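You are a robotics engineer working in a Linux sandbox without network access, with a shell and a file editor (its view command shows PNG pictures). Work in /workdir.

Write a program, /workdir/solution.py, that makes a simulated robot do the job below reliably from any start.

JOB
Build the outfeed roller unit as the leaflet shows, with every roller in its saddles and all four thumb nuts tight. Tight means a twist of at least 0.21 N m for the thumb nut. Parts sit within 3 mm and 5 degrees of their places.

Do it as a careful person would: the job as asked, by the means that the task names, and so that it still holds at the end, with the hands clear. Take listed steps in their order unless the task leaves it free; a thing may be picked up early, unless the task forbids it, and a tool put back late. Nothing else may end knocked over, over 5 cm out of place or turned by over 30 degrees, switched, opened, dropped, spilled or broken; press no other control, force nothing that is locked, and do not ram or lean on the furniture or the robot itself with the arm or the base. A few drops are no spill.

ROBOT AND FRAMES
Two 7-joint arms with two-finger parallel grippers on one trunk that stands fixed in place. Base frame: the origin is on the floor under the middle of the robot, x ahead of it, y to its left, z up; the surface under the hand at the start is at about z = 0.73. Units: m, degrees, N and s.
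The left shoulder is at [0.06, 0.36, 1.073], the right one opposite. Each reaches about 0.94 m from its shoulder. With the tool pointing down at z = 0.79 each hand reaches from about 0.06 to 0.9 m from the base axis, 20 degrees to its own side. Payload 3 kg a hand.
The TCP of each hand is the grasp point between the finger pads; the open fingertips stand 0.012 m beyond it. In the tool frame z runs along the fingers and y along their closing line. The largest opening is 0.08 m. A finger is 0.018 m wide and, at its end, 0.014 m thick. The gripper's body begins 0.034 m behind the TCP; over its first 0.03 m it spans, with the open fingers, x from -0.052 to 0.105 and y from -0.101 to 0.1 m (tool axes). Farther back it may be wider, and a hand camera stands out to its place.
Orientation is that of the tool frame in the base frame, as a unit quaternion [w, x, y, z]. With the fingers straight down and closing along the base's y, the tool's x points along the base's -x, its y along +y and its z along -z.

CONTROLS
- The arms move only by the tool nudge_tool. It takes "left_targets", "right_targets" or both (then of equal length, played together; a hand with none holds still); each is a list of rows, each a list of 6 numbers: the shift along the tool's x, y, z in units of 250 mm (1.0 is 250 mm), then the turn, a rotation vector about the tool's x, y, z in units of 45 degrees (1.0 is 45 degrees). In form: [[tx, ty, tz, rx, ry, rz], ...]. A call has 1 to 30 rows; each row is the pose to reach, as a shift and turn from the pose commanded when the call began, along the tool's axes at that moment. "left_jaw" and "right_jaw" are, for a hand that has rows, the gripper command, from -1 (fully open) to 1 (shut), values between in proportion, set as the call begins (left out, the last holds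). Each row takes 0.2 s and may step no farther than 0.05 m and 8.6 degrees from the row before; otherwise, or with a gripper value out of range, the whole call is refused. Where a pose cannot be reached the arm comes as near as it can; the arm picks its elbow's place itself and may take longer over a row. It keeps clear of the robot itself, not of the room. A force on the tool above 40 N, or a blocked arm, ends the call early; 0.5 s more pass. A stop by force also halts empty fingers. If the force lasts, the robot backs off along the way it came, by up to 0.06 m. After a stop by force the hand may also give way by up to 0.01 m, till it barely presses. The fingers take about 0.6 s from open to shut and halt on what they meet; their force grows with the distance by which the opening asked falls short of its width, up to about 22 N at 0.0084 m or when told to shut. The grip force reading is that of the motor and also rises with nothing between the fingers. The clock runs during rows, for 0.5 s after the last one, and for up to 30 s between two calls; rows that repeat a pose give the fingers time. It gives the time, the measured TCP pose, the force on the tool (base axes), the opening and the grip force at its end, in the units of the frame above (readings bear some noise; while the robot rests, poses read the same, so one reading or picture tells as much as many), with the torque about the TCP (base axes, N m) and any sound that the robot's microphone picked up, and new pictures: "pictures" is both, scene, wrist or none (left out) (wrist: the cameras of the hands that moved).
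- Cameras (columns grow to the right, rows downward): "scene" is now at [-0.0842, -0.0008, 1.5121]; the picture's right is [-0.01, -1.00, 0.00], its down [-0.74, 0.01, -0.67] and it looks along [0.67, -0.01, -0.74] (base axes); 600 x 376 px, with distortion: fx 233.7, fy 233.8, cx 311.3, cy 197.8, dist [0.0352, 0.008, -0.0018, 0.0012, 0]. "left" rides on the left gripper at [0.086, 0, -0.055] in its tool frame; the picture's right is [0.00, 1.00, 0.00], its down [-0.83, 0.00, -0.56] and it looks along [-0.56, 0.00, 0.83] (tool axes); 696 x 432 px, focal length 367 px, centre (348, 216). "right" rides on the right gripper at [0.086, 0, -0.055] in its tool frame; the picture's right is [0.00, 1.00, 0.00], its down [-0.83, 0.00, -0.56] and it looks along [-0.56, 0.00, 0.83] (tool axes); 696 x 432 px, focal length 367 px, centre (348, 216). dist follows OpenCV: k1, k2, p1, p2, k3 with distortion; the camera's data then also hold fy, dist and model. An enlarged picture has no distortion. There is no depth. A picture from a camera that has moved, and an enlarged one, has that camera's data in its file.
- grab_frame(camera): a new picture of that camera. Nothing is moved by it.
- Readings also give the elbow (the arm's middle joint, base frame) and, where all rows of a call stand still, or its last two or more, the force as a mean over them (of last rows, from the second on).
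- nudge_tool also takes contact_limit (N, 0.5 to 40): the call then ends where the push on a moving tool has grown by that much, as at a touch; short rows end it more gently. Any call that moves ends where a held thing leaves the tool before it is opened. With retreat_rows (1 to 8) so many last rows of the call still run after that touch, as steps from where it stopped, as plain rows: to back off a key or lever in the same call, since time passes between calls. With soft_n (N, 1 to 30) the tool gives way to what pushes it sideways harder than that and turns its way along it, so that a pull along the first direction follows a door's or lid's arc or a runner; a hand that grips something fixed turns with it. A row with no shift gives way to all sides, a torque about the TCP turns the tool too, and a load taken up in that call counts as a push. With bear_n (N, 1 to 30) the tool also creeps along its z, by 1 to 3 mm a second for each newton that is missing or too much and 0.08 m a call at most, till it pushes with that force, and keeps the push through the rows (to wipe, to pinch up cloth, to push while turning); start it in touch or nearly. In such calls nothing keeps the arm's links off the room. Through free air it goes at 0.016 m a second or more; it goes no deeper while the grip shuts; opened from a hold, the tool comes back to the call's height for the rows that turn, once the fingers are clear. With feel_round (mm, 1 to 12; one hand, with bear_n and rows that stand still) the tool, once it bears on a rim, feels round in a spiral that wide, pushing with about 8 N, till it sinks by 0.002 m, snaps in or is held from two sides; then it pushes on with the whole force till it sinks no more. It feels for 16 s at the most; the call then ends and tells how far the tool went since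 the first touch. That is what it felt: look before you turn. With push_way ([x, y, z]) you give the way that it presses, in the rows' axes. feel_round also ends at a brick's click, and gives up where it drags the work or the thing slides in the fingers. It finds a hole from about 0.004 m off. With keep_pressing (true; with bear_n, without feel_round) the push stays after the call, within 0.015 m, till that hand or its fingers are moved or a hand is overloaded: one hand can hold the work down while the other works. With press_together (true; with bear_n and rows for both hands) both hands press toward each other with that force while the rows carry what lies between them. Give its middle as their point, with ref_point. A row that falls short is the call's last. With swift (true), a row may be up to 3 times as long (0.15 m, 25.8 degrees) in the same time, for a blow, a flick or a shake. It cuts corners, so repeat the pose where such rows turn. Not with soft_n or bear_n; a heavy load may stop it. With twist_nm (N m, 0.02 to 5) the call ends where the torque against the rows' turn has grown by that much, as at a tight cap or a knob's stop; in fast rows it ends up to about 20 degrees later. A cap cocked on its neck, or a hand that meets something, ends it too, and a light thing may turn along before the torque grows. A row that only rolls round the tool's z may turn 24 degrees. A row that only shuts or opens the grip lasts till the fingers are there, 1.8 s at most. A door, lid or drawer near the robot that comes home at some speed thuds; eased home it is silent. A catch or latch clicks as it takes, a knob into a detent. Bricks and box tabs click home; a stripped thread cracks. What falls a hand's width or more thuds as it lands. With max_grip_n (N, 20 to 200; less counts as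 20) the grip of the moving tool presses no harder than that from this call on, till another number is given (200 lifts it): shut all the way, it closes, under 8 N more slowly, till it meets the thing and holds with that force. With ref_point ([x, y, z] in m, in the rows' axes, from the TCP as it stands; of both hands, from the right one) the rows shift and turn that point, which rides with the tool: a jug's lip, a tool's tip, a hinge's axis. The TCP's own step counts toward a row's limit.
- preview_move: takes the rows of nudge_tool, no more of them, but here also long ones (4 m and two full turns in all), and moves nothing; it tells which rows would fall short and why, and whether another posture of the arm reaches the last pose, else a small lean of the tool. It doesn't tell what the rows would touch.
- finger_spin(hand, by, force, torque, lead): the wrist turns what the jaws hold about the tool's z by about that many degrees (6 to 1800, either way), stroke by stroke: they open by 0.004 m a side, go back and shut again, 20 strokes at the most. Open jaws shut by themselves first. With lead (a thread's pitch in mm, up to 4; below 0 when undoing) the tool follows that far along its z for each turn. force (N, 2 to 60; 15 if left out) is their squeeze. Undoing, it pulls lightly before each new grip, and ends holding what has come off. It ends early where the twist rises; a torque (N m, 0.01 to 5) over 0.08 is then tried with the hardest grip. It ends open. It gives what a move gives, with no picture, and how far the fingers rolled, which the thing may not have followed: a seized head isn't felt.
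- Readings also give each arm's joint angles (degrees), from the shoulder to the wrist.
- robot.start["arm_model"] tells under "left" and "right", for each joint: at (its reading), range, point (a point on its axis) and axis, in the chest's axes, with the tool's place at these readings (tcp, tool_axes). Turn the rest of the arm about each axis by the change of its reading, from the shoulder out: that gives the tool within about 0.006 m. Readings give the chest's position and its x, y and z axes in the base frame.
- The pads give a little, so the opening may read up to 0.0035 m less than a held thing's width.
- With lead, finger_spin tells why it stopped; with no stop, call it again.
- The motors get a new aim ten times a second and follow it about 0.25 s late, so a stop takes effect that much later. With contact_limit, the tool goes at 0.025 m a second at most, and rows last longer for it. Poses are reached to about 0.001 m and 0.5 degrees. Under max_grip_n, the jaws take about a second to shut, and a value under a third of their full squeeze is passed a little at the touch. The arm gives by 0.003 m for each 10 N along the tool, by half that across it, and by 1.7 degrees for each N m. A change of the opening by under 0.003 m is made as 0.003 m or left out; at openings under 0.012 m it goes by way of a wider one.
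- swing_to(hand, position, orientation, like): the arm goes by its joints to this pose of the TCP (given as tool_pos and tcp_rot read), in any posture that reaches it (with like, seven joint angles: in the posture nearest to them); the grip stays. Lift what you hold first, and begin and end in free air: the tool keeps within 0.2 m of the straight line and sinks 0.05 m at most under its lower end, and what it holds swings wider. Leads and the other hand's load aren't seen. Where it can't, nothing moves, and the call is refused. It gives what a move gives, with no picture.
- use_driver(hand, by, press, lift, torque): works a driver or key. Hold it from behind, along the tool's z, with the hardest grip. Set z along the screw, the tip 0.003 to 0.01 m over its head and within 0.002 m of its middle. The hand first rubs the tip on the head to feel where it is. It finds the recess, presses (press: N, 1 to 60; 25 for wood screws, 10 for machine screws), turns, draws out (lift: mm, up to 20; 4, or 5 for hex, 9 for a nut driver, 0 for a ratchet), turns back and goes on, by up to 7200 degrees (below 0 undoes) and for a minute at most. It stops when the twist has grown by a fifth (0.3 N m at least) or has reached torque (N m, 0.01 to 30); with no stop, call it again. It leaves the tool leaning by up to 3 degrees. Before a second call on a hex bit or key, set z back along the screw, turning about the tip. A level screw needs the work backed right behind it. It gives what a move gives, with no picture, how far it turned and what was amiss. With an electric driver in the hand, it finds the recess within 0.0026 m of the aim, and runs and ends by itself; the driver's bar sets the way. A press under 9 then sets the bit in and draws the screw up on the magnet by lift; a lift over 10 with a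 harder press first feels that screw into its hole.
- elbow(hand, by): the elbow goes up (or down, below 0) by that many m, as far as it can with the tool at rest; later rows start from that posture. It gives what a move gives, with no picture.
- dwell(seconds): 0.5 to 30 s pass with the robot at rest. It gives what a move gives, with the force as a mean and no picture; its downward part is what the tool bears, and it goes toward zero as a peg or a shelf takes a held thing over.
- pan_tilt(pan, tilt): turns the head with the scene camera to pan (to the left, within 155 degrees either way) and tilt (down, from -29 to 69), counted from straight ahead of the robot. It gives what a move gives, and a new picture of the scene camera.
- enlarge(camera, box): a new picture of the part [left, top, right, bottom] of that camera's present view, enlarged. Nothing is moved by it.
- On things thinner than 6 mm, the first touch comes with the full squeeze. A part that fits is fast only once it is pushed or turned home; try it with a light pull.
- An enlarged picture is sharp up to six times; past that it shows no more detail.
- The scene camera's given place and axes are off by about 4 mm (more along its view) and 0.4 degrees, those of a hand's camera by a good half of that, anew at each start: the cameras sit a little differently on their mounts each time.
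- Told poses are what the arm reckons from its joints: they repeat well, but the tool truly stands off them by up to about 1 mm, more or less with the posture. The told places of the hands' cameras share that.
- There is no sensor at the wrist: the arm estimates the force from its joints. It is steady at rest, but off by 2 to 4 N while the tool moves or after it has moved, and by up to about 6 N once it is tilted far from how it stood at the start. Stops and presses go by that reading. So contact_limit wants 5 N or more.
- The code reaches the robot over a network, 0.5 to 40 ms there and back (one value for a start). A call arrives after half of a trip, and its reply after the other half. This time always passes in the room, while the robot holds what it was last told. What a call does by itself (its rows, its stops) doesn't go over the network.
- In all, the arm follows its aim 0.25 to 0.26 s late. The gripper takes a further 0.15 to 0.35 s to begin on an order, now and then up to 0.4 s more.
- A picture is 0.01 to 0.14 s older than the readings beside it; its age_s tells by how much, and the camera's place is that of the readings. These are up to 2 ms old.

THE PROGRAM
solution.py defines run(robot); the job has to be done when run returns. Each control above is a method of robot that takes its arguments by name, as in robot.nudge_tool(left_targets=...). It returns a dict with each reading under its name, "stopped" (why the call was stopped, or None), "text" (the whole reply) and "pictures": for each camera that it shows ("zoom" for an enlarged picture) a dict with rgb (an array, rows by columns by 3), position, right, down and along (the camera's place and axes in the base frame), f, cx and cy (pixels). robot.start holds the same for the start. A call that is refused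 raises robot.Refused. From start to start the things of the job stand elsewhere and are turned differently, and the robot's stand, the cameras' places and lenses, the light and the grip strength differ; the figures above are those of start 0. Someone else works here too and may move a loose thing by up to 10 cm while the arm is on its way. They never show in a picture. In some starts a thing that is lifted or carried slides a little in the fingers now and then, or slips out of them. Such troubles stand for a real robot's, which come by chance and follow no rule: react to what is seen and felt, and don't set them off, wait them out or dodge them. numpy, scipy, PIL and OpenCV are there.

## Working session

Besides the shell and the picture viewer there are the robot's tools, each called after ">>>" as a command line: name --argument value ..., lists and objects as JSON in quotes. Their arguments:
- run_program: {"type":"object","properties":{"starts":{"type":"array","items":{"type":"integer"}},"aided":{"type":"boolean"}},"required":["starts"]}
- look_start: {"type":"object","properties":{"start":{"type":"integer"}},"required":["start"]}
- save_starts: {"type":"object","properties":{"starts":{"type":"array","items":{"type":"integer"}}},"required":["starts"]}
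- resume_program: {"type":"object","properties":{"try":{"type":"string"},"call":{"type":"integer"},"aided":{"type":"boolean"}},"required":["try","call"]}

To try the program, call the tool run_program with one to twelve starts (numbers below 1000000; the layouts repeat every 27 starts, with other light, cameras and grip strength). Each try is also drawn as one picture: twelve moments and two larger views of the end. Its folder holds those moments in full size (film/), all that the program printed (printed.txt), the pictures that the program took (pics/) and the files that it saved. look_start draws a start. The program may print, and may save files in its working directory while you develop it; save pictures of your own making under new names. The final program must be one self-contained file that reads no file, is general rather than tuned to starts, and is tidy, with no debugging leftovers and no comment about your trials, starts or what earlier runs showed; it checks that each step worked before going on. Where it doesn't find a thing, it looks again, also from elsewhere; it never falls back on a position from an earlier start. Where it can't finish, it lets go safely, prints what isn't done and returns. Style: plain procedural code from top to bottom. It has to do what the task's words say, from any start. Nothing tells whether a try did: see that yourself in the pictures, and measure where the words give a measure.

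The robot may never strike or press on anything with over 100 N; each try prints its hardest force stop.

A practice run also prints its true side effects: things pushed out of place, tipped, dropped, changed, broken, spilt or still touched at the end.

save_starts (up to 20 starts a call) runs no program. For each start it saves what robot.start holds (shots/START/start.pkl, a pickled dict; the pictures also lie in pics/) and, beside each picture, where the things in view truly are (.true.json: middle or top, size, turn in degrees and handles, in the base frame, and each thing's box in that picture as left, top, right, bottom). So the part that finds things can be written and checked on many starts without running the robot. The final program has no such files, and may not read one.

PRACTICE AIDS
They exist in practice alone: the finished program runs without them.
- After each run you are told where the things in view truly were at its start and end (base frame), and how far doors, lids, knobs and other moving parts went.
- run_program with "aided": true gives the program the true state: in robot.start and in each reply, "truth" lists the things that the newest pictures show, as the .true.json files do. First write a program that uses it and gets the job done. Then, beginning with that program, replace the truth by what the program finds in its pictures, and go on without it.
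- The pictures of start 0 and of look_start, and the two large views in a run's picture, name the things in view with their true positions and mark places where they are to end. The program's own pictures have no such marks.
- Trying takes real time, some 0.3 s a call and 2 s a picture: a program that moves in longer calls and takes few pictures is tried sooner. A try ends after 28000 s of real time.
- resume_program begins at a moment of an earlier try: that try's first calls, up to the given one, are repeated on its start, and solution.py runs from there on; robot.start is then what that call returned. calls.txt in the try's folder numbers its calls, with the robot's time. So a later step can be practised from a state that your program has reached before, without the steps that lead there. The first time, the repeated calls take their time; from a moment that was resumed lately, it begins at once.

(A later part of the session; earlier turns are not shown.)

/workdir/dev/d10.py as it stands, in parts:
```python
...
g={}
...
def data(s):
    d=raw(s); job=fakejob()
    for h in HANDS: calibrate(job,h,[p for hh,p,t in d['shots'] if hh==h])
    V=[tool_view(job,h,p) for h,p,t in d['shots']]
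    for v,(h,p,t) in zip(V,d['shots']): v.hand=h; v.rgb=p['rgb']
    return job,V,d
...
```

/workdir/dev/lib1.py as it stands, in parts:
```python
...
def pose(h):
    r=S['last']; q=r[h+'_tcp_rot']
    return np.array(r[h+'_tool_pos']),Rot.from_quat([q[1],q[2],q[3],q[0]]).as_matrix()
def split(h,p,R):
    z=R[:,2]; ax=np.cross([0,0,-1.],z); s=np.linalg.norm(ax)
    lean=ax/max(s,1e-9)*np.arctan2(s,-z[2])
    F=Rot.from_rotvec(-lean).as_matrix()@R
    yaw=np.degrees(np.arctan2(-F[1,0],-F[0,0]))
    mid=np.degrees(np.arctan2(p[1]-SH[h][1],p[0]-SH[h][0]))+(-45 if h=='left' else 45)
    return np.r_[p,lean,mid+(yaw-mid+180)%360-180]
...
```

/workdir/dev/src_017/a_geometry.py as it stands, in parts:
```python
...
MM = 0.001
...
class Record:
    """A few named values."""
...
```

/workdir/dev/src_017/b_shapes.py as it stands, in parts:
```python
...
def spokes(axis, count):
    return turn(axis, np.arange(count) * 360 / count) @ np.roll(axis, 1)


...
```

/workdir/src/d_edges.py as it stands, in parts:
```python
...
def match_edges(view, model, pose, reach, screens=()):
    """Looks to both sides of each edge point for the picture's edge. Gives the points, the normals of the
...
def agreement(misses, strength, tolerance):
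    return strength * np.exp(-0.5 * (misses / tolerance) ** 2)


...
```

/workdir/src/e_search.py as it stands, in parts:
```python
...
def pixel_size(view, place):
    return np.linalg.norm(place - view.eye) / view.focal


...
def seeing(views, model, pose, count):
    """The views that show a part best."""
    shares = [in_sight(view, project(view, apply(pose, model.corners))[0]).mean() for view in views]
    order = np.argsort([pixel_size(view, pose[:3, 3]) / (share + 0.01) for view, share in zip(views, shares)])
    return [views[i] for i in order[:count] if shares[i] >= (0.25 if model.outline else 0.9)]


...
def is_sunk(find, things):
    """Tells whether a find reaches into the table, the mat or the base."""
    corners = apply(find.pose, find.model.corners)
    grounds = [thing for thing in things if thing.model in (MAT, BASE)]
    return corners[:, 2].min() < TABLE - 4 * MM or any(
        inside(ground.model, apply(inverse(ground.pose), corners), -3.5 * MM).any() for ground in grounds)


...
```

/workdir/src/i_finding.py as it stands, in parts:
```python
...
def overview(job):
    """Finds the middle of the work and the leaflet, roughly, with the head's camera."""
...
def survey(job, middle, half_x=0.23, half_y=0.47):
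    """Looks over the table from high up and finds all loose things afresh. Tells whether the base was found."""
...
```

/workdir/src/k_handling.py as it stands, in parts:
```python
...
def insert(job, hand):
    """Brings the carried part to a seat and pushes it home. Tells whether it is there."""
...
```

```bash
cd /workdir && cat src/d_edges.py && cat src/i_finding.py && cat dev/t_survey.py && cat dev/respot.py
```

```text
# ---------------------------------------------------------------- fitting shapes to pictures

def camera_pose(picture):
    axes = np.array([picture["right"], picture["down"], picture["along"]]).T
    return frame(picture["position"], Rotation.from_matrix(axes).as_matrix())


def make_view(picture, correction=np.eye(4)):
    """A picture with its camera's pose, and a pyramid of its logarithm, in which shadows keep their contrast."""
    pose = camera_pose(picture) @ correction
    levels = [np.log(picture["rgb"].astype(np.float32) + 15)]
    for _ in range(4):
        levels.append(cv2.pyrDown(levels[-1]))
    return Record(levels=levels, pose=pose, eye=pose[:3, 3], focal=picture["f"],
                  centre=np.array([picture["cx"], picture["cy"]]) - 0.5, open=np.ones(levels[0].shape[:2], np.uint8))


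def masked_view(view, bodies):
    """The view without what these convex bodies, given by their corners, cover."""
    mask = view.open.copy()
    for corners in bodies:
        cv2.fillConvexPoly(mask, cv2.convexHull(project(view, corners)[0].astype(np.int32)), 0)
    return Record(**{**vars(view), "open": mask})


def moved_view(view, change):
    pose = change @ view.pose
    return Record(**{**vars(view), "pose": pose, "eye": pose[:3, 3]})


def project(view, points):
    """Pixels and depths of points."""
    local = (points - view.eye) @ view.pose[:3, :3]
    depth = np.maximum(local[..., 2], 0.005)
    return local[..., :2] / depth[..., None] * view.focal + view.centre, depth


def in_sight(view, pixels):
    height, width = view.open.shape
    inside = np.all((pixels > 3) & (pixels < (width - 4, height - 4)), axis=-1)
    columns, rows = np.where(inside[..., None], pixels, 0).astype(int).T
    return inside & (view.open[rows, columns].T > 0)


def hidden(solids, points, eye):
    """Tells which points lie behind the solids, seen from the eye."""
    behind = np.zeros(np.broadcast_shapes(points.shape, eye.shape)[:-1], bool)
    for solid in solids:
        normals = solid.normals.astype(np.float32)
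        room = (solid.offsets - 0.4 * MM).astype(np.float32)[:, None] - normals @ np.swapaxes(points, -1, -2).astype(np.float32)
        rate = normals @ np.swapaxes(eye - points, -1, -2).astype(np.float32) + 1e-12
        meet = room / rate
        behind |= np.where(rate < 0, meet, 0).max(-2).clip(0) < np.where(rate > 0, meet, 1).min(-2)
    return behind


def visible_edges(model, poses, eye):
    """Edge points and directions of a shape at several poses, and which of them face the eye."""
    local_eye = apply(inverse(poses), eye[None])
    points = [np.broadcast_to(model.points, (len(poses),) + model.points.shape)]
    tangents = [model.tangents]
    for solid in (solid for solid in model.solids if solid.radius):
        away = local_eye - solid.start
        away = away - (away @ solid.axis)[..., None] * solid.axis
        ratio = np.minimum(solid.radius / np.linalg.norm(away, axis=-1, keepdims=True), 1)
        count = max(2, round(np.linalg.norm(solid.end - solid.start) / model.spacing))
        spine = solid.start + np.outer((np.arange(count) + 0.5) / count, solid.end - solid.start)
        for side in (-1, 1):
            out = unit(away) * ratio + side * np.cross(solid.axis, unit(away)) * np.sqrt(1 - ratio ** 2)
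            points.append(spine + solid.radius * out)
            tangents.append(np.tile(solid.axis, (count, 1)))
    points, tangents = np.concatenate(points, axis=1), np.concatenate(tangents)
    world, along = apply(poses, points), tangents @ np.swapaxes(poses[:, :3, :3], 1, 2)
    across_view = np.linalg.norm(np.cross(along, unit(world - eye)), axis=-1) > 0.25
    return world, along, across_view & ~hidden(model.solids, points, local_eye)


def match_edges(view, model, pose, reach, screens=()):
    """Looks to both sides of each edge point for the picture's edge. Gives the points, the normals of the
    planes in which they are seen, how far they lie off these planes, the edges' strengths (0 to 1), and which
    of them run along the shape."""
    points, tangents, seen = (a[0] for a in visible_edges(model, pose[None], view.eye))
    seen &= in_sight(view, project(view, points)[0])
    for other in screens:
        back = inverse(other.pose)
        seen &= ~hidden(other.model.solids, apply(back, points), apply(back, view.eye[None]))
    points, tangents = points[seen], tangents[seen]
    if not len(points):
        return points, points, np.zeros(0), np.zeros(0), np.zeros(0, bool)
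    pixels, depth = project(view, points)
    ahead = project(view, points + tangents * MM)[0] - pixels
    along = unit(ahead)
    across = along[:, ::-1] * (-1, 1)
    step = np.maximum(reach * view.focal / depth / 7, 0.7)
    stride = np.maximum(np.linalg.norm(ahead, axis=1) * min(model.spacing / MM, 3) / 6, 0.7)
    level = int(np.clip(np.log2(np.median(step) * 1.2), 0, 4))
    offsets = np.arange(-9, 10)
    spots = (pixels[:, None, None] + (across * step[:, None])[:, None, None] * offsets[:, None, None]
             + (along * stride[:, None])[:, None, None] * np.arange(-2, 3)[:, None]) / 2 ** level
    strips = cv2.remap(view.levels[level], spots.reshape(len(points), -1, 2).astype(np.float32), None,
                       cv2.INTER_LINEAR, borderMode=cv2.BORDER_REPLICATE).reshape(len(points), 19, 5, 3)
    slopes = strips[:, 2:] - strips[:, :-2]
    clean = np.maximum(np.linalg.norm(slopes.mean(2), axis=-1) - 0.7 * np.linalg.norm(slopes.std(2), axis=-1), 0)
    light = np.exp(strips).mean(2)
    contrast = np.linalg.norm(light[:, 2:] - light[:, :-2], axis=-1)
    before, middle, after = contrast[:, :-2], contrast[:, 1:-1], contrast[:, 2:]
    peaks = (middle >= before) & (middle > after)
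    strength = peaks * clean[:, 1:-1] / (clean[:, 1:-1] + 0.08)
    where = offsets[2:-2] + np.clip((after - before) / (2 * (2 * middle - before - after) + 1e-9), -0.5, 0.5)
    misses = where * (step * depth / view.focal)[:, None]
    wide = np.maximum(reach, 2 * depth / view.focal)[:, None]
    best = np.arange(len(points)), np.argmax(strength * clean[:, 1:-1] ** 0.25 * np.exp(-(misses / wide) ** 2), axis=1)
    found = pixels + across * (where[best] * step)[:, None]
    rays = np.c_[(found - view.centre) / view.focal, np.ones(len(found))] @ view.pose[:3, :3].T
    normals = unit(np.cross(rays, tangents))
    return points, normals, np.sum(normals * (points - view.eye), axis=1), strength[best], abs(tangents @ pose[:3, 0]) > 0.9


def gather_edges(views, model, pose, reach, screens=()):
    return [np.concatenate(a) for a in zip(*(match_edges(view, model, pose, reach, screens) for view in views))]


def fit(views, model, pose, reaches=(3, 2, 1.2, 0.8), trust=(20, 20, 20, 30, 30, 30), prior=None, screens=(),
        pivot=(0, 0, 0)):
    """Moves a shape till its edges lie on those of the pictures. Reaches are in mm; trust is how far (mm at the pivot,
    then degrees, in the base's axes) the pose is expected to be from the prior. Neighbouring edge points err alike, so
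    a view counts as a dozen of them at most."""
    prior = pose if prior is None else prior
    stiffness = 1 / np.r_[np.multiply(trust[:3], MM), np.radians(trust[3:])] ** 2
    for reach in np.multiply(reaches, MM):
        points, normals, misses, strength, _ = gather_edges(views, model, pose, reach, screens)
        middle, expected = ((either @ frame(pivot))[:3, 3] for either in (pose, prior))
        slopes = np.c_[normals, np.cross(points - middle, normals)]
        drift = np.r_[middle - expected, Rotation.from_matrix(pose[:3, :3] @ prior[:3, :3].T).as_rotvec()]
        change, worth = np.zeros(6), strength ** 2 / max(np.sum(strength ** 2) / (12 * len(views)), 1) / (0.5 * reach) ** 2
        for tolerance in np.array([1, 0.6, 0.4, 0.35]) * reach:
            weights = worth / (1 + ((misses + slopes @ change) / tolerance) ** 2) ** 2
            change = -np.linalg.solve(slopes.T * weights @ slopes + np.diag(stiffness),
                                      slopes.T @ (weights * misses) + stiffness * drift)
        pose = frame(middle + change[:3], rotation_by(change[3:])) @ shifted(pose, -middle)
    return pose


def agreement(misses, strength, tolerance):
    return strength * np.exp(-0.5 * (misses / tolerance) ** 2)


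def support(views, model, pose, screens=(), tolerance=0.6 * MM):
    """How well the pictures bear out a shape at a pose, from 0 to 1. Of a long one, the ends weigh as much as the sides."""
    _, _, misses, strength, lengthwise = gather_edges(views, model, pose, 1.5 * tolerance, screens)
    agreed = agreement(misses, strength, tolerance)
    if model.size[0] < 0.1:
        return agreed.sum() / max(len(agreed), 15)
    return np.sqrt(np.prod([agreed[group].sum() / max(group.sum(), 6) for group in (lengthwise, ~lengthwise)]))


def shows(view, part, screens):
    """Tells whether this one view bears a part out: a long one along its sides, a small one by edges of all directions."""
    _, normals, misses, strength, lengthwise = match_edges(view, part.model, part.pose, 0.9 * MM, screens)
    weights = lengthwise[:, None] if part.model.outline else (normals @ view.pose[:3, :3] @ spokes(Z, 12).T) ** 4
    return np.min(agreement(misses, strength, 0.6 * MM) @ weights / (weights.sum(0) + 2)) > 0.36


def fits(views, model, starts, screens=(), tolerance=0.6 * MM, **how):
    """Fits a shape from several starts, and gives the fits as things. Screens are things that may hide it."""
    points = apply(starts[0], model.points[::4])
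    screens = [other for other in screens if inside(other.model, apply(inverse(other.pose), points), 0.025).any()]
    poses = [fit(views, model, start, screens=screens, **how) for start in starts]
    return [Record(model=model, pose=pose, support=support(views, model, pose, screens, tolerance), seat=None, tries=0, tight=False)
            for pose in poses]


def best_fit(*what, **how):
    return max(fits(*what, **how), key=lambda find: find.support)


# ---------------------------------------------------------------- keeping track of the things

CONVINCING = 0.45
LOW, HIGH = 0.035, 0.08


def things_of(job, model):
    return [thing for thing in job.things if thing.model is model]


def loose_parts(job, model):
    return [part for part in things_of(job, model) if part.seat is None]


def free_seats(job, model):
    return sorted(set(range(model.count)) - {part.seat for part in things_of(job, model)})


def others_than(job, thing):
    return [other for other in job.things if other is not thing]


def forget(job, part):
    job.things, job.last_seen = others_than(job, part), part.pose[:3, 3]


def is_possible(job, part):
    """Tells whether a part can be where it seems: at a free seat, or neither in the air nor inside anything else."""
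    seats = job.base.pose @ part.model.seats[free_seats(job, part.model)]
    if part.seat is not None or np.any(distance(seats, part.pose) < 0.01):
        return True
    points = apply(part.pose, np.r_[part.model.points, 0.5 * part.model.points])
    if not part.model.outline and height_over(cv2.dilate(relief(job, part).fine, np.ones((9, 9))), points) > 6 * MM:
        return False
    return not is_sunk(part, job.things) and all(
        inside(other.model, apply(inverse(other.pose), points), -3.2 * MM).mean() < 0.1
        and distance(other.pose, part.pose) > 0.01 for other in others_than(job, part))


def misfit(model, pose, goal):
    """How far a part's pose is from a goal: across and upwards in mm, and in degrees, its symmetries aside."""
    relative = inverse(goal) @ pose
    if model is ROLLER or model is NUT:
        angle = arc(abs(relative[0, 0]) if model is ROLLER else relative[2, 2])
    else:
        angle = angle_of(relative[:3, :3] @ model.symmetries).min()
    shift = (pose - goal)[:3, 3] / MM
    return np.hypot(*shift[:2]), shift[2], angle


def settle(job, part):
    """Notes in which seat a part sits, if in any. A nut counts from the tip of its stud on."""
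    part.seat = None
    for seat in free_seats(job, part.model):
        off = np.abs(misfit(part.model, part.pose, job.base.pose @ part.model.seats[seat]))
        if np.all(off < ((6, 10, 8) if part.model is NUT else (3, 3, 6))):
            part.seat = seat
    if part.seat is not None and part.model is not NUT:
        part.pose = job.base.pose @ part.model.seats[part.seat]


def bodies_of(things):
    """The corners of the things' solids, with a margin."""
    return [apply(thing.pose, solid.corners + 2 * MM * np.sign(solid.corners - solid.corners.mean(0)))
            for thing in things for solid in thing.model.solids]


def spot(job, views, model, top):
    """Adds the missing parts of a kind that the views show, up to that height over the table.
    Each round takes the clearest finds, which then no longer draw seeds from the others."""
    for least in (0.56, CONVINCING):
        if len(views) < 2 or len(things_of(job, model)) == model.count:
            return
        known = bodies_of(thing for thing in job.things if thing.seat is None and thing.model not in (BASE, MAT))
        rest, finds = [masked_view(view, known) for view in views], []
        for seed in outline_seeds(rest, model, top) if model.outline else tint_seeds(rest, model, relief(job), top):
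            find = identify(views, model, seed, job.things)
            if find and find.support > least and is_borne_out(views, find, job.things):
                finds.append(find)
                add_part(job, find, 0.62)
            if len(things_of(job, model)) == model.count:
                return
        for find in sorted(finds, key=lambda find: -find.support):
            add_part(job, find, least)


def add_part(job, find, least):
    if find.support > least and len(things_of(job, find.model)) < find.model.count and find not in job.things:
        settle(job, find)
        if is_possible(job, find):
            job.things.append(find)


def find_again(job, views, part):
    """Measures a part anew where it should be, as lying flat unless it clearly doesn't. If it isn't there, it is
    forgotten and sought elsewhere in the views."""
    others = others_than(job, part)
    found = best_fit(views, part.model, [part.pose], others, trust=(5, 5, 5, 10, 10, 10))
    if found.support < 0.6 or not part.model.outline:
        found = likeliest([found, identify(views, part.model, levelled(part.pose), others) or found], others)
    flat = best_fit(views, part.model, [squared(found.pose)], others, reaches=(1.5, 1, 0.7), trust=(5, 5, 5, 0.1, 0.1, 10))
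    if angle_of(flat.pose[:3, :3].T @ found.pose[:3, :3]) < 9 and flat.support > found.support - 0.1:
        found.pose = flat.pose
    if found.support > CONVINCING and any(shows(view, found, others) for view in views):
        part.pose = found.pose
        settle(job, part)
        if is_possible(job, part):
            return True
    forget(job, part)
    spot(job, views, part.model, HIGH)
    return False


def put_base(job, pose):
    """Notes the base's pose. What is built on it goes along, and all else follows a correction of its height."""
    change, rise = pose @ inverse(job.base.pose), (pose - job.base.pose)[2, 3]
    for thing in others_than(job, job.base):
        thing.pose = raised(thing.pose, rise) if thing.seat is None else change @ thing.pose
    job.base.pose, job.floor = pose, job.floor + rise


def measure_unit(job, views):
    """Measures the base with all that is built on it. Tells whether it is there."""
    built = [part for part in job.things if part.seat is not None and part.model is not NUT]
    whole = compound([(BASE, np.eye(4))] + [(part.model, part.model.seats[part.seat]) for part in built])
    screens = [part for part in job.things if part.model in PARTS and part not in built]
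    found = best_fit(views, whole, [levelled(job.base.pose)], screens, reaches=(4, 3, 2, 1.2, 0.8, 0.7),
                     trust=(3, 3, 1, 0.1, 0.1, 0.6))
    if found.support > 0.35:
        put_base(job, found.pose)
    return found.support > 0.35


def area(middle, half_x, half_y):
    return np.r_[middle[:2], TABLE + 0.015] + grid(np.linspace(-half_x, half_x, 9), np.linspace(-half_y, half_y, 19), (0,))


def find_obstacle(job, views, model, starts, reaches, trust):
    """Seeks a thing that only stands in the way, from rough starts."""
    job.things = [thing for thing in job.things if thing.model is not model]
    found = best_fit(views, model, starts, job.things, 2.5 * MM, reaches=reaches, trust=trust)
    if found.support > 0.35:
        job.things.append(found)


def overview(job):
    """Finds the middle of the work and the leaflet, roughly, with the head's camera."""
    high, wide = note(job, job.robot.pan_tilt(pan=0, tilt=40))["pictures"]["scene"]["rgb"].shape[:2]
    box = [wide * 2 // 9, high * 2 // 9, wide * 7 // 9, high * 7 // 9]
    view = make_view(job.robot.enlarge(camera="scene", box=box)["pictures"]["zoom"])
    middle = outline_seeds([view], BASE, LOW)[0][:3, 3]
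    places = grid(np.arange(0.25, 0.4, 0.03), np.arange(-0.16, 0.17, 0.04), (0,)) + np.r_[middle[:2], TABLE + 0.129]
    starts = combined(frame(places), frame(rotation=turns(Z, (-97, -90, -83)) @ turn(X, 60)))
    find_obstacle(job, [view], LEAFLET, starts, (25, 15, 8, 4), (30, 30, 1, 0.5, 0.5, 8))
    return middle


def survey(job, middle, half_x=0.23, half_y=0.47):
    """Looks over the table from high up and finds all loose things afresh. Tells whether the base was found."""
    views = look_over(job, area(middle, half_x, half_y), 0.33, 3)
    finds = [identify(views, BASE, seed, ()) for seed in outline_seeds(views, BASE, LOW)[:6]]
    base = max((find for find in finds if find), key=lambda find: find.support, default=None)
    if base is None or base.support < CONVINCING:
        return False
    job.base = job.base or base
    job.base.seen = True
    poses = base.pose @ frame(rotation=HALF_TURNS)
    put_base(job, poses[np.argmax(poses[:, :3, 0] @ job.base.pose[:3, 0])])
    job.things = [job.base] + [thing for thing in job.things if thing.seat is not None or thing.model is LEAFLET]
    for leaflet in things_of(job, LEAFLET):
        leaflet.pose = fit(views, LEAFLET, leaflet.pose, (8, 5, 3), (8, 8, 1, 0.5, 0.5, 2))
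    starts = job.base.pose @ frame(grid((-0.04, 0, 0.04), (-0.04, 0, 0.04), (-0.018,)))
    find_obstacle(job, views, MAT, starts, (25, 15, 8, 4, 2.5), (40, 40, 0.5, 0.1, 0.1, 5))
    job.floor = min([job.base.pose[2, 3] - 0.018] + [mat.pose[2, 3] - 0.009 for mat in things_of(job, MAT)])
    for model in (KEEPER, RAIL, ROLLER):
        spot(job, views, model, LOW)
    for mat in things_of(job, MAT):
        for model, aside in ((RACK, 0.28), (STICKS, 0.34)):
            starts = mat.pose @ frame(grid((-aside, aside), (-0.02, 0, 0.02), (model.size[2] / 2,)), turn(Z, 90 * (model is STICKS)))
            find_obstacle(job, views, model, starts, (8, 5, 3), (15, 15, 0.5, 0.1, 0.1, 2))
    for model in (NUT, SADDLE):
        spot(job, views, model, LOW)
    return True


def search_near(job, model):
    """Seeks a part of this kind around the place where one was lost."""
    if len(things_of(job, model)) < model.count:
        spot(job, look_over(job, area(job.last_seen, 0.12, 0.12), 0.2, 3), model, HIGH)
    job.last_seen = None


def search(job, model):
    """Seeks the parts of this kind afresh, all over the table and then further out."""
    job.things = [thing for thing in job.things if thing not in loose_parts(job, model)]
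    for half_x, half_y in ((0.23, 0.47), (0.33, 0.6)):
        if not loose_parts(job, model) and free_seats(job, model):
            spot(job, look_over(job, area(job.base.pose[:3, 3], half_x, half_y), 0.33, 3), model, HIGH)
import sys; sys.path.insert(0,'/workdir/dev')
from d10 import *
np.set_printoptions(precision=3,suppress=True,linewidth=200)
for s in map(int,sys.argv[1:]):
    job,V,d=data(s); t0=time.time()
    g['look_over']=lambda *a:V; g['park']=lambda *a:None
    job.robot=Record(pan_tilt=lambda **k:dict(pictures=dict(scene=d['scene'])),enlarge=lambda **k:dict(pictures=dict(zoom=d['scene'])))
    mid=overview(job); t1=time.time()
    survey(job,mid); print('start',s,'%.0f+%.0fs'%(t1-t0,time.time()-t1),'floor %.4f'%job.floor,end=' ')
    for m in (LEAFLET,):
        for t in things_of(job,m): print(m.name[:4],'%.2f'%t.support,np.round((t.pose-job.base.pose)[:3,3]*1e3).astype(int),end=' ')
    for m in (BASE,)+PARTS:
        T=[t for t in d['truth'] if m.name.split()[-1] in t['name']]
        print(m.name[:3],*['%.0f'%(100*t.support)+('' if len(T)<m.count or min(np.linalg.norm(t.pose[:3,3]-u['centre']) for u in T)<.005 else '!') for t in things_of(job,m)],'' if len(things_of(job,m))==m.count else 'MISSING',end='| ')
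    print(flush=True)
    pickle.dump(([(t.model.name,t.pose,t.support) for t in job.things],job.floor),open(f'/workdir/dev/job{s}.pkl','wb'))
from rl import *
import time
def respot(run,call,ns,model,drop,verbose=True):
    job=state(run,call); job.things=[t for t in job.things if not (t.model is model and np.linalg.norm(t.pose[:3,3]*1e3-drop)<5)]
    V=[getview(job,run,n) for n in ns]
    known = bodies_of(thing for thing in job.things if thing.seat is None and thing.model not in (BASE, MAT))
    rest=[masked_view(v,known) for v in V]
    for i,seed in enumerate(tint_seeds(rest,model,relief(job),.08)[:14]):
        f=identify(V,model,seed,job.things)
        if f and f.support>.44:
            S=seeing(V,model,f.pose,4); settle(job,f)
            def spy(view,p,scr):
                _,n,m,s,L=match_edges(view,p.model,p.pose,.9*MM,scr); W=L[:,None] if p.model.outline else (n@view.pose[:3,:3]@spokes(Z,12).T)**4
                return round(float(np.min(agreement(m,s,.6*MM)@W/(W.sum(0)+2))),2)
            print(i,mm(seed[:3,3]).astype(int),mm(f.pose[:3,3]).astype(int),'up %.1f sup %.2f'%(f.pose[2,2],f.support),[spy(v,f,job.things) for v in S],is_possible(job,f))
if __name__=='__main__':
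    respot('023_start27',747,range(247,253),NUT,(568,-314,741)); print()
    for c,n,d in((221,97,None),):
        pass
    import re
    L=open('/workdir/runs/023_start36/printed.txt').read()
    for m in list(re.finditer(r'\[\d+ c(\d+) p(\d+)\] +added saddle \[ *(-?\d+) +(-?\d+) +(\d+)\] ([\d.]+)',L))[:12]:
        c,p=int(m[1]),int(m[2]); print('--',m[0][:70])
        st=pickle.load(open('/workdir/runs/023_start36/states.pkl','rb')); k=min(x for x in st if x>=c)
        respot('023_start36',k,(p-1,p),SADDLE,tuple(map(int,m.groups()[2:5])))
```

```bash
cd /workdir && cat dev/d10.py && cat > dev/t_shows.py <<'EOF'
import sys; sys.path.insert(0,'/workdir/dev')
from d10 import *
np.set_printoptions(precision=3,suppress=True,linewidth=200)
def spy(view,p,scr):
    _,n,m,s,L=match_edges(view,p.model,p.pose,.9*MM,scr); W=L[:,None] if p.model.outline else (n@view.pose[:3,:3]@spokes(Z,12).T)**4
    return round(float(np.min(agreement(m,s,.6*MM)@W/(W.sum(0)+2))),2)
orig=g['is_borne_out']
for s in map(int,sys.argv[1:]):
    job,V,d=data(s)
    g['look_over']=lambda *a:V; g['park']=lambda *a:None
    job.robot=Record(pan_tilt=lambda **k:dict(pictures=dict(scene=d['scene'])),enlarge=lambda **k:dict(pictures=dict(zoom=d['scene'])))
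    def ibo(views,f,scr):
        T=[t for t in d['truth'] if f.model.name.split()[-1] in t['name']]
        true=min([np.linalg.norm(f.pose[:3,3]-u['centre']) for u in T]+[1])<.005
        S=seeing(views,f.model,f.pose,5)
        print(s,f.model.name[:6],'TRUE ' if true else 'false','%.2f'%f.support,[spy(v,f,scr) for v in S],['%.2f'%(pixel_size(v,f.pose[:3,3])*1e3) for v in S],orig(views,f,scr),'sunk' if is_sunk(f,scr) else '')
        return true
    g['is_borne_out']=ibo
    mid=overview(job); survey(job,mid)
EOF
./py dev/t_shows.py 1 2 3
```

```text
import sys; sys.path.insert(0,'/workdir/dev')
from vis import *
import glob,os
g={}
for f in sorted(glob.glob('/workdir/src/*.py')): exec(compile(open(f).read(),f,'exec'),g)
globals().update(g)
STARTS=[0,1,2,3,5,6,7,8,9,10,12,13]
def raw(s):
    d=pickle.load(open(f'/workdir/runs/010_start{s}/data.pkl','rb'))
    for h,p,t in d['shots']:
        im=cv2.imdecode(p['rgb'],1); H,W=432,696
        hs=[joined(im[t:t+H,:W],im[t:t+H,W:]).swapaxes(0,1) for t in (0,H)]
        p['rgb']=np.ascontiguousarray(joined(*hs).swapaxes(0,1)).clip(0,255).astype(np.uint8)
    return d
def fakejob():
    return Record(corrections={h:np.eye(4) for h in HANDS},readings={h+'_grip_width':.08 for h in HANDS},things=[],tried=[],mounts={h:frame((.0856,0,-.0545),turn(Y,-34.18)@turn(Z,90)) for h in HANDS},shots={h:[] for h in HANDS},floor=TABLE,base=None,load=None,last_seen=None,hand='right',chance=np.random.default_rng(0),shoulders={h:np.array([.06,.36*SIDE[h],1.073]) for h in HANDS})
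def data(s):
    d=raw(s); job=fakejob()
    for h in HANDS: calibrate(job,h,[p for hh,p,t in d['shots'] if hh==h])
    V=[tool_view(job,h,p) for h,p,t in d['shots']]
    for v,(h,p,t) in zip(V,d['shots']): v.hand=h; v.rgb=p['rgb']
    return job,V,d
def loadjob(s):
    job=fakejob(); T,job.floor=pickle.load(open(f'/workdir/dev/job{s}.pkl','rb'))
    M={m.name:m for m in (*PARTS,BASE,MAT,RACK,STICKS,LEAFLET)}
    job.things=[Record(model=M[n],pose=p,support=su,seat=None,tries=0) for n,p,su in T]; job.base=job.things[0]
    return job
1 keeper TRUE  0.79 [0.79, 0.86, 0.67, 0.85, 0.66] ['0.46', '0.51', '0.44', '0.53', '0.63'] True 
1 keeper TRUE  0.79 [0.8, 0.84, 0.8, 0.67, 0.82] ['0.43', '0.48', '0.49', '0.60', '0.51'] True 
1 side r TRUE  0.73 [0.72, 0.77, 0.75, 0.68, 0.6] ['0.47', '0.55', '0.44', '0.51', '0.52'] True 
1 side r TRUE  0.71 [0.79, 0.71, 0.72, 0.57, 0.8] ['0.53', '0.64', '0.63', '0.48', '0.48'] True 
1 roller TRUE  0.65 [0.72, 0.8, 0.47, 0.8, 0.69] ['0.44', '0.48', '0.50', '0.53', '0.56'] True 
1 roller TRUE  0.58 [0.37, 0.8, 0.72, 0.76, 0.44] ['0.43', '0.51', '0.52', '0.54', '0.58'] True 
1 roller TRUE  0.69 [0.73, 0.8, 0.57, 0.82, 0.6] ['0.43', '0.50', '0.50', '0.50', '0.56'] True 
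1 roller TRUE  0.58 [0.73, 0.26, 0.7, 0.73, 0.34] ['0.44', '0.50', '0.51', '0.61', '0.64'] True 
1 thumb  false 0.71 [0.66, 0.58, 0.55, 0.63, 0.54] ['0.46', '0.48', '0.49', '0.52', '0.57'] True 
1 thumb  false 0.74 [0.62, 0.58, 0.59, 0.68, 0.58] ['0.47', '0.47', '0.49', '0.53', '0.55'] True 
1 thumb  false 0.71 [0.64, 0.61, 0.57, 0.66, 0.58] ['0.45', '0.48', '0.53', '0.58', '0.61'] True 
1 thumb  false 0.72 [0.59, 0.61, 0.59, 0.54, 0.32] ['0.45', '0.53', '0.60', '0.62', '0.85'] True 
1 thumb  false 0.71 [0.66, 0.58, 0.55, 0.63, 0.54] ['0.46', '0.48', '0.49', '0.52', '0.57'] True 
1 thumb  false 0.74 [0.62, 0.58, 0.59, 0.68, 0.58] ['0.47', '0.47', '0.49', '0.53', '0.55'] True 
1 thumb  false 0.71 [0.64, 0.61, 0.57, 0.66, 0.58] ['0.45', '0.48', '0.53', '0.58', '0.61'] True 
1 thumb  false 0.72 [0.59, 0.61, 0.59, 0.54, 0.32] ['0.45', '0.53', '0.60', '0.62', '0.85'] True 
1 thumb  false 0.50 [0.28, 0.32, 0.33, 0.34, 0.1] ['0.45', '0.49', '0.53', '0.53', '0.54'] False sunk
1 saddle TRUE  0.70 [0.66, 0.22] ['0.49', '0.57'] False 
1 saddle TRUE  0.71 [0.28, 0.64, 0.62] ['0.47', '0.56', '0.58'] True 
1 saddle TRUE  0.66 [0.64, 0.66, 0.47, 0.38] ['0.53', '0.56', '0.58', '0.72'] True 
1 saddle TRUE  0.81 [0.71, 0.76, 0.78, 0.71, 0.64] ['0.45', '0.47', '0.48', '0.50', '0.54'] True 
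1 saddle TRUE  0.73 [0.74, 0.5, 0.7, 0.7, 0.69] ['0.44', '0.49', '0.50', '0.51', '0.63'] True 
1 saddle TRUE  0.75 [0.73, 0.71, 0.63, 0.6] ['0.45', '0.50', '0.56', '0.61'] True 
1 saddle TRUE  0.73 [0.74, 0.73, 0.37, 0.65] ['0.44', '0.49', '0.49', '0.57'] True 
1 saddle TRUE  0.77 [0.67, 0.64, 0.72, 0.67, 0.69] ['0.45', '0.48', '0.49', '0.50', '0.53'] True 
2 keeper TRUE  0.60 [0.78, 0.68, 0.26, 0.66, 0.24] ['0.45', '0.46', '0.52', '0.63', '0.56'] True 
2 keeper TRUE  0.59 [0.64, 0.8, 0.73, 0.47, 0.24] ['0.44', '0.48', '0.61', '0.50', '0.51'] True 
2 keeper false 0.60 [0.65, 0.0, 0.45, 0.82, 0.0] ['0.50', '0.52', '0.57', '0.59', '0.65'] True sunk
2 keeper false 0.59 [0.55, 0.82, 0.0, 0.51, 0.0] ['0.48', '0.54', '0.53', '0.63', '0.64'] True sunk
2 keeper false 0.63 [0.56, 0.82, 0.0, 0.0, 0.0] ['0.47', '0.53', '0.65', '0.52', '0.63'] True sunk
2 side r TRUE  0.77 [0.76, 0.81, 0.77, 0.75, 0.36] ['0.47', '0.46', '0.57', '0.53', '0.60'] True 
2 side r TRUE  0.54 [0.61, 0.5, 0.56, 0.76, 0.55] ['0.49', '0.54', '0.50', '0.51', '0.61'] True 
2 roller TRUE  0.64 [0.71, 0.66, 0.63, 0.78, 0.73] ['0.43', '0.45', '0.47', '0.50', '0.50'] True 
2 roller TRUE  0.62 [0.72, 0.59, 0.56, 0.71, 0.7] ['0.44', '0.46', '0.47', '0.48', '0.48'] True 
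2 roller TRUE  0.65 [0.76, 0.6, 0.76, 0.71, 0.39] ['0.44', '0.49', '0.49', '0.55', '0.60'] True 
2 roller TRUE  0.61 [0.78, 0.69, 0.68, 0.62, 0.54] ['0.42', '0.46', '0.50', '0.53', '0.54'] True 
2 thumb  false 0.56 [0.23, 0.59, 0.58, 0.24, 0.11] ['0.46', '0.46', '0.47', '0.55', '0.65'] True 
2 thumb  false 0.64 [0.34, 0.48, 0.61, 0.29] ['0.44', '0.51', '0.63', '0.73'] True 
2 thumb  false 0.57 [0.19, 0.56, 0.34] ['0.46', '0.55', '0.55'] False 
2 thumb  false 0.56 [0.23, 0.59, 0.58, 0.24, 0.11] ['0.46', '0.46', '0.47', '0.55', '0.65'] True 
2 thumb  false 0.51 [0.16, 0.37, 0.25, 0.62] ['0.44', '0.49', '0.57', '0.72'] True sunk
2 thumb  false 0.64 [0.34, 0.48, 0.61, 0.29] ['0.44', '0.51', '0.63', '0.73'] True 
2 thumb  false 0.57 [0.19, 0.56, 0.34] ['0.46', '0.55', '0.55'] False 
2 saddle TRUE  0.57 [0.36, 0.65, 0.63, 0.27, 0.26] ['0.44', '0.47', '0.52', '0.55', '0.56'] True 
2 saddle TRUE  0.62 [0.64, 0.53, 0.22, 0.16] ['0.51', '0.51', '0.53', '0.64'] True 
2 saddle TRUE  0.66 [0.15, 0.66] ['0.46', '0.61'] False 
2 saddle false 0.64 [0.1, 0.04, 0.02, 0.0] ['0.48', '0.51', '0.52', '0.56'] False sunk
2 saddle false 0.59 [0.24, 0.06, 0.07, 0.02] ['0.46', '0.51', '0.52', '0.58'] False sunk
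2 saddle false 0.57 [0.03, 0.29, 0.14, 0.0, 0.13] ['0.43', '0.47', '0.49', '0.59', '0.64'] False 
2 saddle false 0.63 [0.01, 0.14, 0.02, 0.01] ['0.44', '0.50', '0.55', '0.55'] False sunk
2 saddle TRUE  0.54 [0.63, 0.24, 0.26] ['0.47', '0.56', '0.57'] False 
2 saddle TRUE  0.52 [0.36, 0.23, 0.12, 0.6] ['0.49', '0.51', '0.53', '0.75'] False 
2 saddle TRUE  0.51 [0.77, 0.16, 0.21] ['0.45', '0.55', '0.62'] False 
2 saddle TRUE  0.55 [0.19, 0.47, 0.12] ['0.43', '0.52', '0.56'] False 
2 saddle TRUE  0.54 [0.19, 0.63, 0.24, 0.37] ['0.46', '0.53', '0.55', '0.59'] True 
2 saddle false 0.64 [0.1, 0.04, 0.02, 0.0] ['0.48', '0.51', '0.52', '0.56'] False sunk
2 saddle false 0.59 [0.24, 0.06, 0.07, 0.02] ['0.46', '0.51', '0.52', '0.58'] False sunk
2 saddle false 0.57 [0.03, 0.29, 0.14, 0.0, 0.13] ['0.43', '0.47', '0.49', '0.59', '0.64'] False 
2 saddle false 0.63 [0.01, 0.14, 0.02, 0.01] ['0.44', '0.50', '0.55', '0.55'] False sunk
2 saddle false 0.47 [0.06, 0.13, 0.08, 0.08, 0.04] ['0.48', '0.52', '0.58', '0.63', '0.65'] False sunk
2 saddle false 0.47 [0.13, 0.15, 0.05, 0.11, 0.14] ['0.48', '0.55', '0.59', '0.60', '0.69'] False sunk
3 keeper TRUE  0.72 [0.81, 0.87, 0.68, 0.84, 0.85] ['0.47', '0.53', '0.45', '0.53', '0.64'] True 
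3 keeper TRUE  0.74 [0.82, 0.83, 0.81, 0.81, 0.77] ['0.44', '0.50', '0.50', '0.50', '0.62'] True 
3 side r TRUE  0.65 [0.68, 0.84, 0.72, 0.68, 0.69] ['0.49', '0.55', '0.52', '0.52', '0.62'] True 
3 side r TRUE  0.66 [0.81, 0.82, 0.64, 0.56, 0.75] ['0.50', '0.55', '0.58', '0.75', '0.73'] True 
3 roller TRUE  0.71 [0.82, 0.72, 0.83, 0.79, 0.3] ['0.45', '0.48', '0.50', '0.46', '0.56'] True 
3 roller TRUE  0.69 [0.77, 0.59, 0.81, 0.71, 0.28] ['0.44', '0.49', '0.48', '0.50', '0.51'] True 
3 roller TRUE  0.68 [0.7, 0.65, 0.77, 0.77, 0.67] ['0.48', '0.50', '0.53', '0.44', '0.68'] True 
3 roller TRUE  0.53 [0.69, 0.68, 0.38, 0.4, 0.63] ['0.46', '0.51', '0.48', '0.56', '0.69'] True 
3 thumb  false 0.73 [0.69, 0.66, 0.71, 0.5, 0.6] ['0.46', '0.48', '0.51', '0.54', '0.59'] True sunk
3 thumb  false 0.77 [0.69, 0.66, 0.62, 0.65, 0.58] ['0.46', '0.47', '0.54', '0.55', '0.55'] True sunk
3 thumb  false 0.74 [0.65, 0.67, 0.66, 0.58, 0.46] ['0.48', '0.49', '0.49', '0.60', '0.61'] True sunk
3 thumb  false 0.70 [0.67, 0.68, 0.29, 0.55] ['0.51', '0.55', '0.58', '0.67'] True sunk
3 thumb  false 0.73 [0.69, 0.66, 0.71, 0.5, 0.6] ['0.46', '0.48', '0.51', '0.54', '0.59'] True sunk
3 thumb  false 0.77 [0.69, 0.66, 0.62, 0.65, 0.58] ['0.46', '0.47', '0.54', '0.55', '0.55'] True sunk
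3 thumb  false 0.74 [0.65, 0.67, 0.66, 0.58, 0.46] ['0.48', '0.49', '0.49', '0.60', '0.61'] True sunk
3 thumb  false 0.70 [0.67, 0.68, 0.29, 0.55] ['0.51', '0.55', '0.58', '0.67'] True sunk
3 saddle TRUE  0.70 [0.28, 0.62, 0.66] ['0.48', '0.54', '0.58'] True 
3 saddle TRUE  0.67 [0.5, 0.59, 0.51, 0.56] ['0.53', '0.54', '0.59', '0.68'] True 
3 saddle TRUE  0.69 [0.67, 0.45, 0.63] ['0.49', '0.51', '0.56'] True 
3 saddle TRUE  0.79 [0.77, 0.76, 0.69, 0.6, 0.69] ['0.46', '0.48', '0.51', '0.56', '0.58'] True sunk
3 saddle TRUE  0.73 [0.65, 0.64, 0.63, 0.56] ['0.49', '0.50', '0.53', '0.59'] True 
3 saddle TRUE  0.75 [0.69, 0.73, 0.69, 0.48, 0.25] ['0.45', '0.48', '0.51', '0.59', '0.61'] True sunk
3 saddle TRUE  0.70 [0.53, 0.59, 0.6] ['0.49', '0.55', '0.61'] True 
3 saddle TRUE  0.76 [0.73, 0.72, 0.62, 0.59, 0.64] ['0.45', '0.50', '0.52', '0.55', '0.61'] True sunk
3 saddle false 0.71 [0.11, 0.01, 0.0, 0.09, 0.01] ['0.48', '0.51', '0.53', '0.59', '0.62'] False sunk
3 saddle false 0.59 [0.0, 0.07, 0.14, 0.0, 0.0] ['0.49', '0.53', '0.53', '0.61', '0.63'] False sunk
3 saddle false 0.63 [0.05, 0.05, 0.15, 0.04] ['0.49', '0.50', '0.52', '0.60'] False sunk
3 saddle TRUE  0.79 [0.77, 0.76, 0.69, 0.6, 0.69] ['0.46', '0.48', '0.51', '0.56', '0.58'] True sunk
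3 saddle TRUE  0.75 [0.69, 0.73, 0.69, 0.48, 0.25] ['0.45', '0.48', '0.51', '0.59', '0.61'] True sunk
3 saddle TRUE  0.76 [0.73, 0.72, 0.62, 0.59, 0.64] ['0.45', '0.50', '0.52', '0.55', '0.61'] True sunk
3 saddle false 0.71 [0.11, 0.01, 0.0, 0.09, 0.01] ['0.48', '0.51', '0.53', '0.59', '0.62'] False sunk
3 saddle false 0.59 [0.0, 0.07, 0.14, 0.0, 0.0] ['0.49', '0.53', '0.53', '0.61', '0.63'] False sunk
3 saddle false 0.63 [0.05, 0.05, 0.15, 0.04] ['0.49', '0.50', '0.52', '0.60'] False sunk
3 saddle false 0.46 [0.15, 0.31, 0.19, 0.2, 0.13] ['0.46', '0.48', '0.51', '0.51', '0.58'] False sunk
3 saddle false 0.45 [0.06, 0.27] ['0.53', '0.58'] False 
```

```bash
cd /workdir && cat src/c_parts.py && grep -n "shows(" src/*.py && cat src/b_shapes.py
```

```text
# ---------------------------------------------------------------- the things (mm; x along each, z up as built)
# outline, tint, rests and doubt serve the search: the rough shape from above, the weights of the logarithms of red,
# green and blue that pick a thing out, the ways it may lie, and how far off a first guess may be. seats are the
# places in the base's frame, and entry is how far over its seat a part begins to fit. holds tell where the fingers
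# may take a part: the middle, the way across, the width, and how far beyond the TCP that middle may lie.

def turns(axis, angles):
    return turn(axis, np.array(angles, float))


def combined(*sets):
    """Every product of one matrix from each set."""
    result = sets[0]
    for more in sets[1:]:
        result = (result[:, None] @ more[None]).reshape((-1,) + more.shape[1:])
    return result


def bars(name, apart, length, height):
    """Two wooden bars side by side, on which parts lie ready."""
    tops = [edge for x in (-apart / 2, apart / 2) for edge in rectangle(x, height / 2, 12, length)]
    solids = [block((x - 6, x + 6), (-length / 2, length / 2), (-height / 2, height / 2)) for x in (-apart / 2, apart / 2)]
    return shape(name, solids, tops, 4)


STUDS = grid((-128, 128), (-74, 74))
POCKETS = (-93, -31, 31, 93)
HALF_TURNS = turns(Z, (0, 180))
TILTS = np.r_[[np.eye(3)], turns(X, (-28, 28)), turns(Y, (-28, 28))]

BASE = shape(
    "base", [block((-148, 148), (-90, 90), (-18, 0))] + [rod((x, y, 0), (x, y, 49), 7.7) for x, y in STUDS],
    prism([(148, -17.2), (148, -0.8)], 180) + [edge for x, y in STUDS for edge in ring((x, y, 50.6), Z, 6.1, 8)], 7,
    count=1, outline=rectangle(0, 0, 296, 180), tint=(0, 0, 0), rests=turns(Z, (0, -1, 1)), doubt=(5, 5, 10))

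RAIL = shape(
    "side rail",
    [block((-144, 144), (-13, 13), (-17, 4.3))] + [block((s * 112, s * 144), (-13, 13), (-17, 17)) for s in (-1, 1)],
    prism([(143.7, -16.7), (143.7, 16.7), (112.2, 16.7), (112.2, 4.6)], 25.8)
    + [edge for x in POCKETS for edge in rectangle(x, 4, 25, 17)]
    + [edge for x, z in grid((-128, 128), (-16.7, 16.7)) for edge in ring((x, 0, z), Z, 9, 8)], 4,
    count=2, outline=rectangle(0, 7, 288, 25), tint=(5, -10, 5), doubt=(15, 7.5, 12.5),
    rests=combined(turns(Z, (0, -1, 1)), turns(X, (0, 90, 180, 270))),
    symmetries=HALF_TURNS, seats=frame(grid((0,), (-74, 74), (17,)) * MM), entry=51 * MM,
    holds=[((0, 0, -6), Y, 26, 8), ((0, 0, -6.3), Z, 21.3, 8), ((0, 0, -6.3), -Z, 21.3, 8)])
END_HOLDS = [((128, y, z), way, 32, 12.5) for y in (-8, 0, 8) for z in (10, 14) for way in (X, -X)]

SADDLE = shape(
    "saddle", [block((-12, 12), (-8, 8), (-11, 0))] + [block((s * 5.6, s * 12), (-8, 8), (-11, 11)) for s in (-1, 1)],
    prism([(11.9, -10.7), (11.9, 10.7), (5.6, 10.7), (5.6, -0.2)], 15.85), 2.5,
    count=8, outline=None, tint=(-0.6, 0, 1.6), doubt=(5, 5, 10),
    rests=combined(turns(Z, range(0, 360, 15)), TILTS, np.r_[turns(X, (0, 90, 180)), turns(Y, (90,))]),
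    symmetries=HALF_TURNS, seats=frame(grid(POCKETS, (-74, 74), (23,)) * MM), entry=10 * MM,
    holds=[((0, 0, 0), across, width, 15) for across, width in ((Y, 16), (X, 24), (Z, 22), (-Z, 22))])

ROLLER = shape(
    "roller", [rod((-55, 0, 0), (55, 0, 0), 36.2)] + [rod((s * 60, 0, 0), (s * 81.5, 0, 0), 9.85) for s in (-1, 1)],
    [edge for s in (-1, 1) for edge in ring((s * 56.1, 0, 0), X, 34.3, 20) + ring((s * 81.6, 0, 0), X, 9.5, 8)], 5,
    count=4, outline=rectangle(0, 0, 112, 37) + [((s * 62, y, 0), (s * 82, y, 0)) for s, y in grid((-1, 1), (-5, 5))],
    tint=(0, 0, 0), doubt=(10, 5, 10), rests=combined(turns(Z, (0, -2, 2)), turns(Y, (0, -7, 7))),
    symmetries=combined(HALF_TURNS, turns(X, range(-42, 43, 6))),
    seats=frame(grid(POCKETS, (0,), (28,)) * MM, turn(Z, 90)), entry=11 * MM, holds=[((0, 0, 0), Y, 36, 6)])

KEEPER = shape(
    "keeper strip", [block((-144, 144), (-11, 11), (-4, 4))],
    prism([(143.7, -3.7), (143.7, 3.7)], 21.9) + [edge for x in (-128, 128) for edge in ring((x, 0, 3.7), Z, 9.5, 10)], 4,
    count=2, outline=rectangle(0, 3, 288, 23), tint=(-4, 4, 0), doubt=(10, 5, 10),
    rests=combined(turns(Z, (0, -1, 1)), turns(Y, (0, -2, 2))),
    symmetries=HALF_TURNS, seats=frame(grid((0,), (-74, 74), (38,)) * MM), entry=17 * MM, holds=[((-62, 0, 0), Y, 22, 10)])

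NUT = shape(
    "thumb nut", [rod((0, 0, -1.6), (0, 0, 7), 29.3), rod((0, 0, -7.5), (0, 0, -2), 16)],
    ring((0, 0, 7.5), Z, 28.3, 24) + ring((0, 0, -2.1), Z, 29, 24) + ring((0, 0, -7.5), Z, 16, 14)
    + ring((0, 0, 7.5), Z, 7.8, 10) + ring((0, 0, -7.5), Z, 7.8, 10), 3,
    count=4, outline=None, tint=(0.5, 0.5, -1), doubt=(5, 5, 10),
    rests=np.r_[turns(X, (0, 180)), combined(turns(Z, range(0, 360, 30)), turns(X, (18, 36, 90, 155)))],
    symmetries=turns(Z, range(0, 360, 10)), seats=frame(np.c_[STUDS, [49.5] * 4] * MM), entry=8.5 * MM,
    holds=[((0, 0, 0), Y, 29, 10)])

PARTS = (RAIL, SADDLE, ROLLER, KEEPER, NUT)
STRIPS = (RAIL, KEEPER)

RACK, STICKS = bars("roller rack", 145, 258, 21), bars("sticks", 180, 100, 10)
MAT = shape("mat", [block((-400, 400), (-180, 180), (-30, 0))], rectangle(0, 0, 800, 360), 12)
LEAFLET = shape("leaflet", [block((-215, 215), (-150, 150), (-6, 0))], rectangle(0, 0, 420, 297), 12)

FINGERS = shape("open fingers", [block((-20, 20), (-100, 100), (-120, -110))], [
    np.add(edge, 40 * Y) * (1, side, 1) for side in (-1, 1) for edge in (
        ((6.5, 1, 11.38), (6.5, 8, 11.38)), ((-8.9, 0.5, -5.58), (-8.9, 7.5, -5.58)),
        ((8.76, 0.5, -5.58), (8.76, 7.5, -5.58)), ((-8.75, 0, -6), (-8.75, 0, 0)), ((-8.75, 0, 5), (-8.75, 0, 8)),
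        ((5, 0, 11.9), (2, 0, 11.9)), ((-2, 0, 11.9), (-5, 0, 11.9)), ((8.75, 9.48, -5.5), (8.75, 9.48, 7)),
        ((7, 8.4, -5.58), (-7, 8.4, -5.58)))], 1)
src/d_edges.py:159:def shows(view, part, screens):
src/e_search.py:172:    if sum(shows(view, find, screens) for view in seeing(views, find.model, find.pose, 5)) < 2:
src/i_finding.py:106:    if found.support > CONVINCING and any(shows(view, found, others) for view in views):
src/k_handling.py:58:            and shows(views[-1], part, others_than(job, part)))


# ---------------------------------------------------------------- shapes (given in mm)

def block(xs, ys, zs):
    """A convex solid: its corners, and its faces as normals and offsets."""
    low, high = np.sort([xs, ys, zs]).T * MM
    return Record(corners=grid(xs, ys, zs) * MM, normals=np.r_[np.eye(3), -np.eye(3)], offsets=np.r_[high, -low],
                  radius=None)


def spokes(axis, count):
    return turn(axis, np.arange(count) * 360 / count) @ np.roll(axis, 1)


def rod(start, end, diameter):
    """A cylinder along a coordinate axis, as a convex solid."""
    start, end, radius = np.multiply(start, MM), np.multiply(end, MM), diameter / 2 * MM
    axis = unit(end - start)
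    out = spokes(axis, 16)
    return Record(corners=np.r_[start + radius * out, end + radius * out], normals=np.r_[out, [axis, -axis]],
                  offsets=np.r_[out @ start + 0.98 * radius, axis @ end, -axis @ start],
                  radius=radius, start=start, end=end, axis=axis)


def loop(corners):
    return list(zip(corners, np.roll(corners, -1, axis=0)))


def ring(middle, axis, diameter, count=16):
    return loop(middle + spokes(axis, count) * diameter / 2 / np.cos(np.pi / count))


def rectangle(x, z, length, width):
    return loop(np.array([(-1, -1, 0), (1, -1, 0), (1, 1, 0), (-1, 1, 0)]) * (length / 2, width / 2, 0) + (x, 0, z))


def prism(half_profile, width):
    """The edges of a shape with a mirrored (x, z) profile, drawn out along y."""
    profile = half_profile + [(-x, z) for x, z in half_profile[::-1]]
    near, far = (np.array([(x, y, z) for x, z in profile]) for y in (-width / 2, width / 2))
    return loop(near) + loop(far) + list(zip(near, far))


def shape(name, solids, edges, spacing, **more):
    """Solids hide things and collide; the edges, as points with directions, are what pictures show."""
    points, tangents = [], []
    for start, end in np.array(edges, float):
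        count = max(1, round(np.linalg.norm(end - start) / spacing))
        points += [(start + (end - start) * (i + 0.5) / count) * MM for i in range(count)]
        tangents += [unit(end - start)] * count
    corners = np.concatenate([solid.corners for solid in solids])
    return Record(name=name, solids=solids, points=np.array(points), tangents=np.array(tangents), corners=corners,
                  spacing=spacing * MM, size=np.ptp(corners, axis=0), **more)


def moved_solid(solid, pose):
    normals = solid.normals @ pose[:3, :3].T
    moved = Record(corners=apply(pose, solid.corners), normals=normals, offsets=solid.offsets + normals @ pose[:3, 3],
                   radius=solid.radius)
    if solid.radius:
        moved.start, moved.end = apply(pose, np.array([solid.start, solid.end]))
        moved.axis = pose[:3, :3] @ solid.axis
    return moved


def compound(members):
    """One shape made of several, each given with its pose."""
    return Record(solids=[moved_solid(solid, pose) for model, pose in members for solid in model.solids],
                  points=np.concatenate([apply(pose, model.points) for model, pose in members]),
                  tangents=np.concatenate([model.tangents @ pose[:3, :3].T for model, pose in members]),
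                  spacing=5 * MM, size=members[0][0].size)


def inside(model, points, margin=0):
    return np.any([np.all(points @ solid.normals.T <= solid.offsets + margin, axis=-1) for solid in model.solids], axis=0)
```

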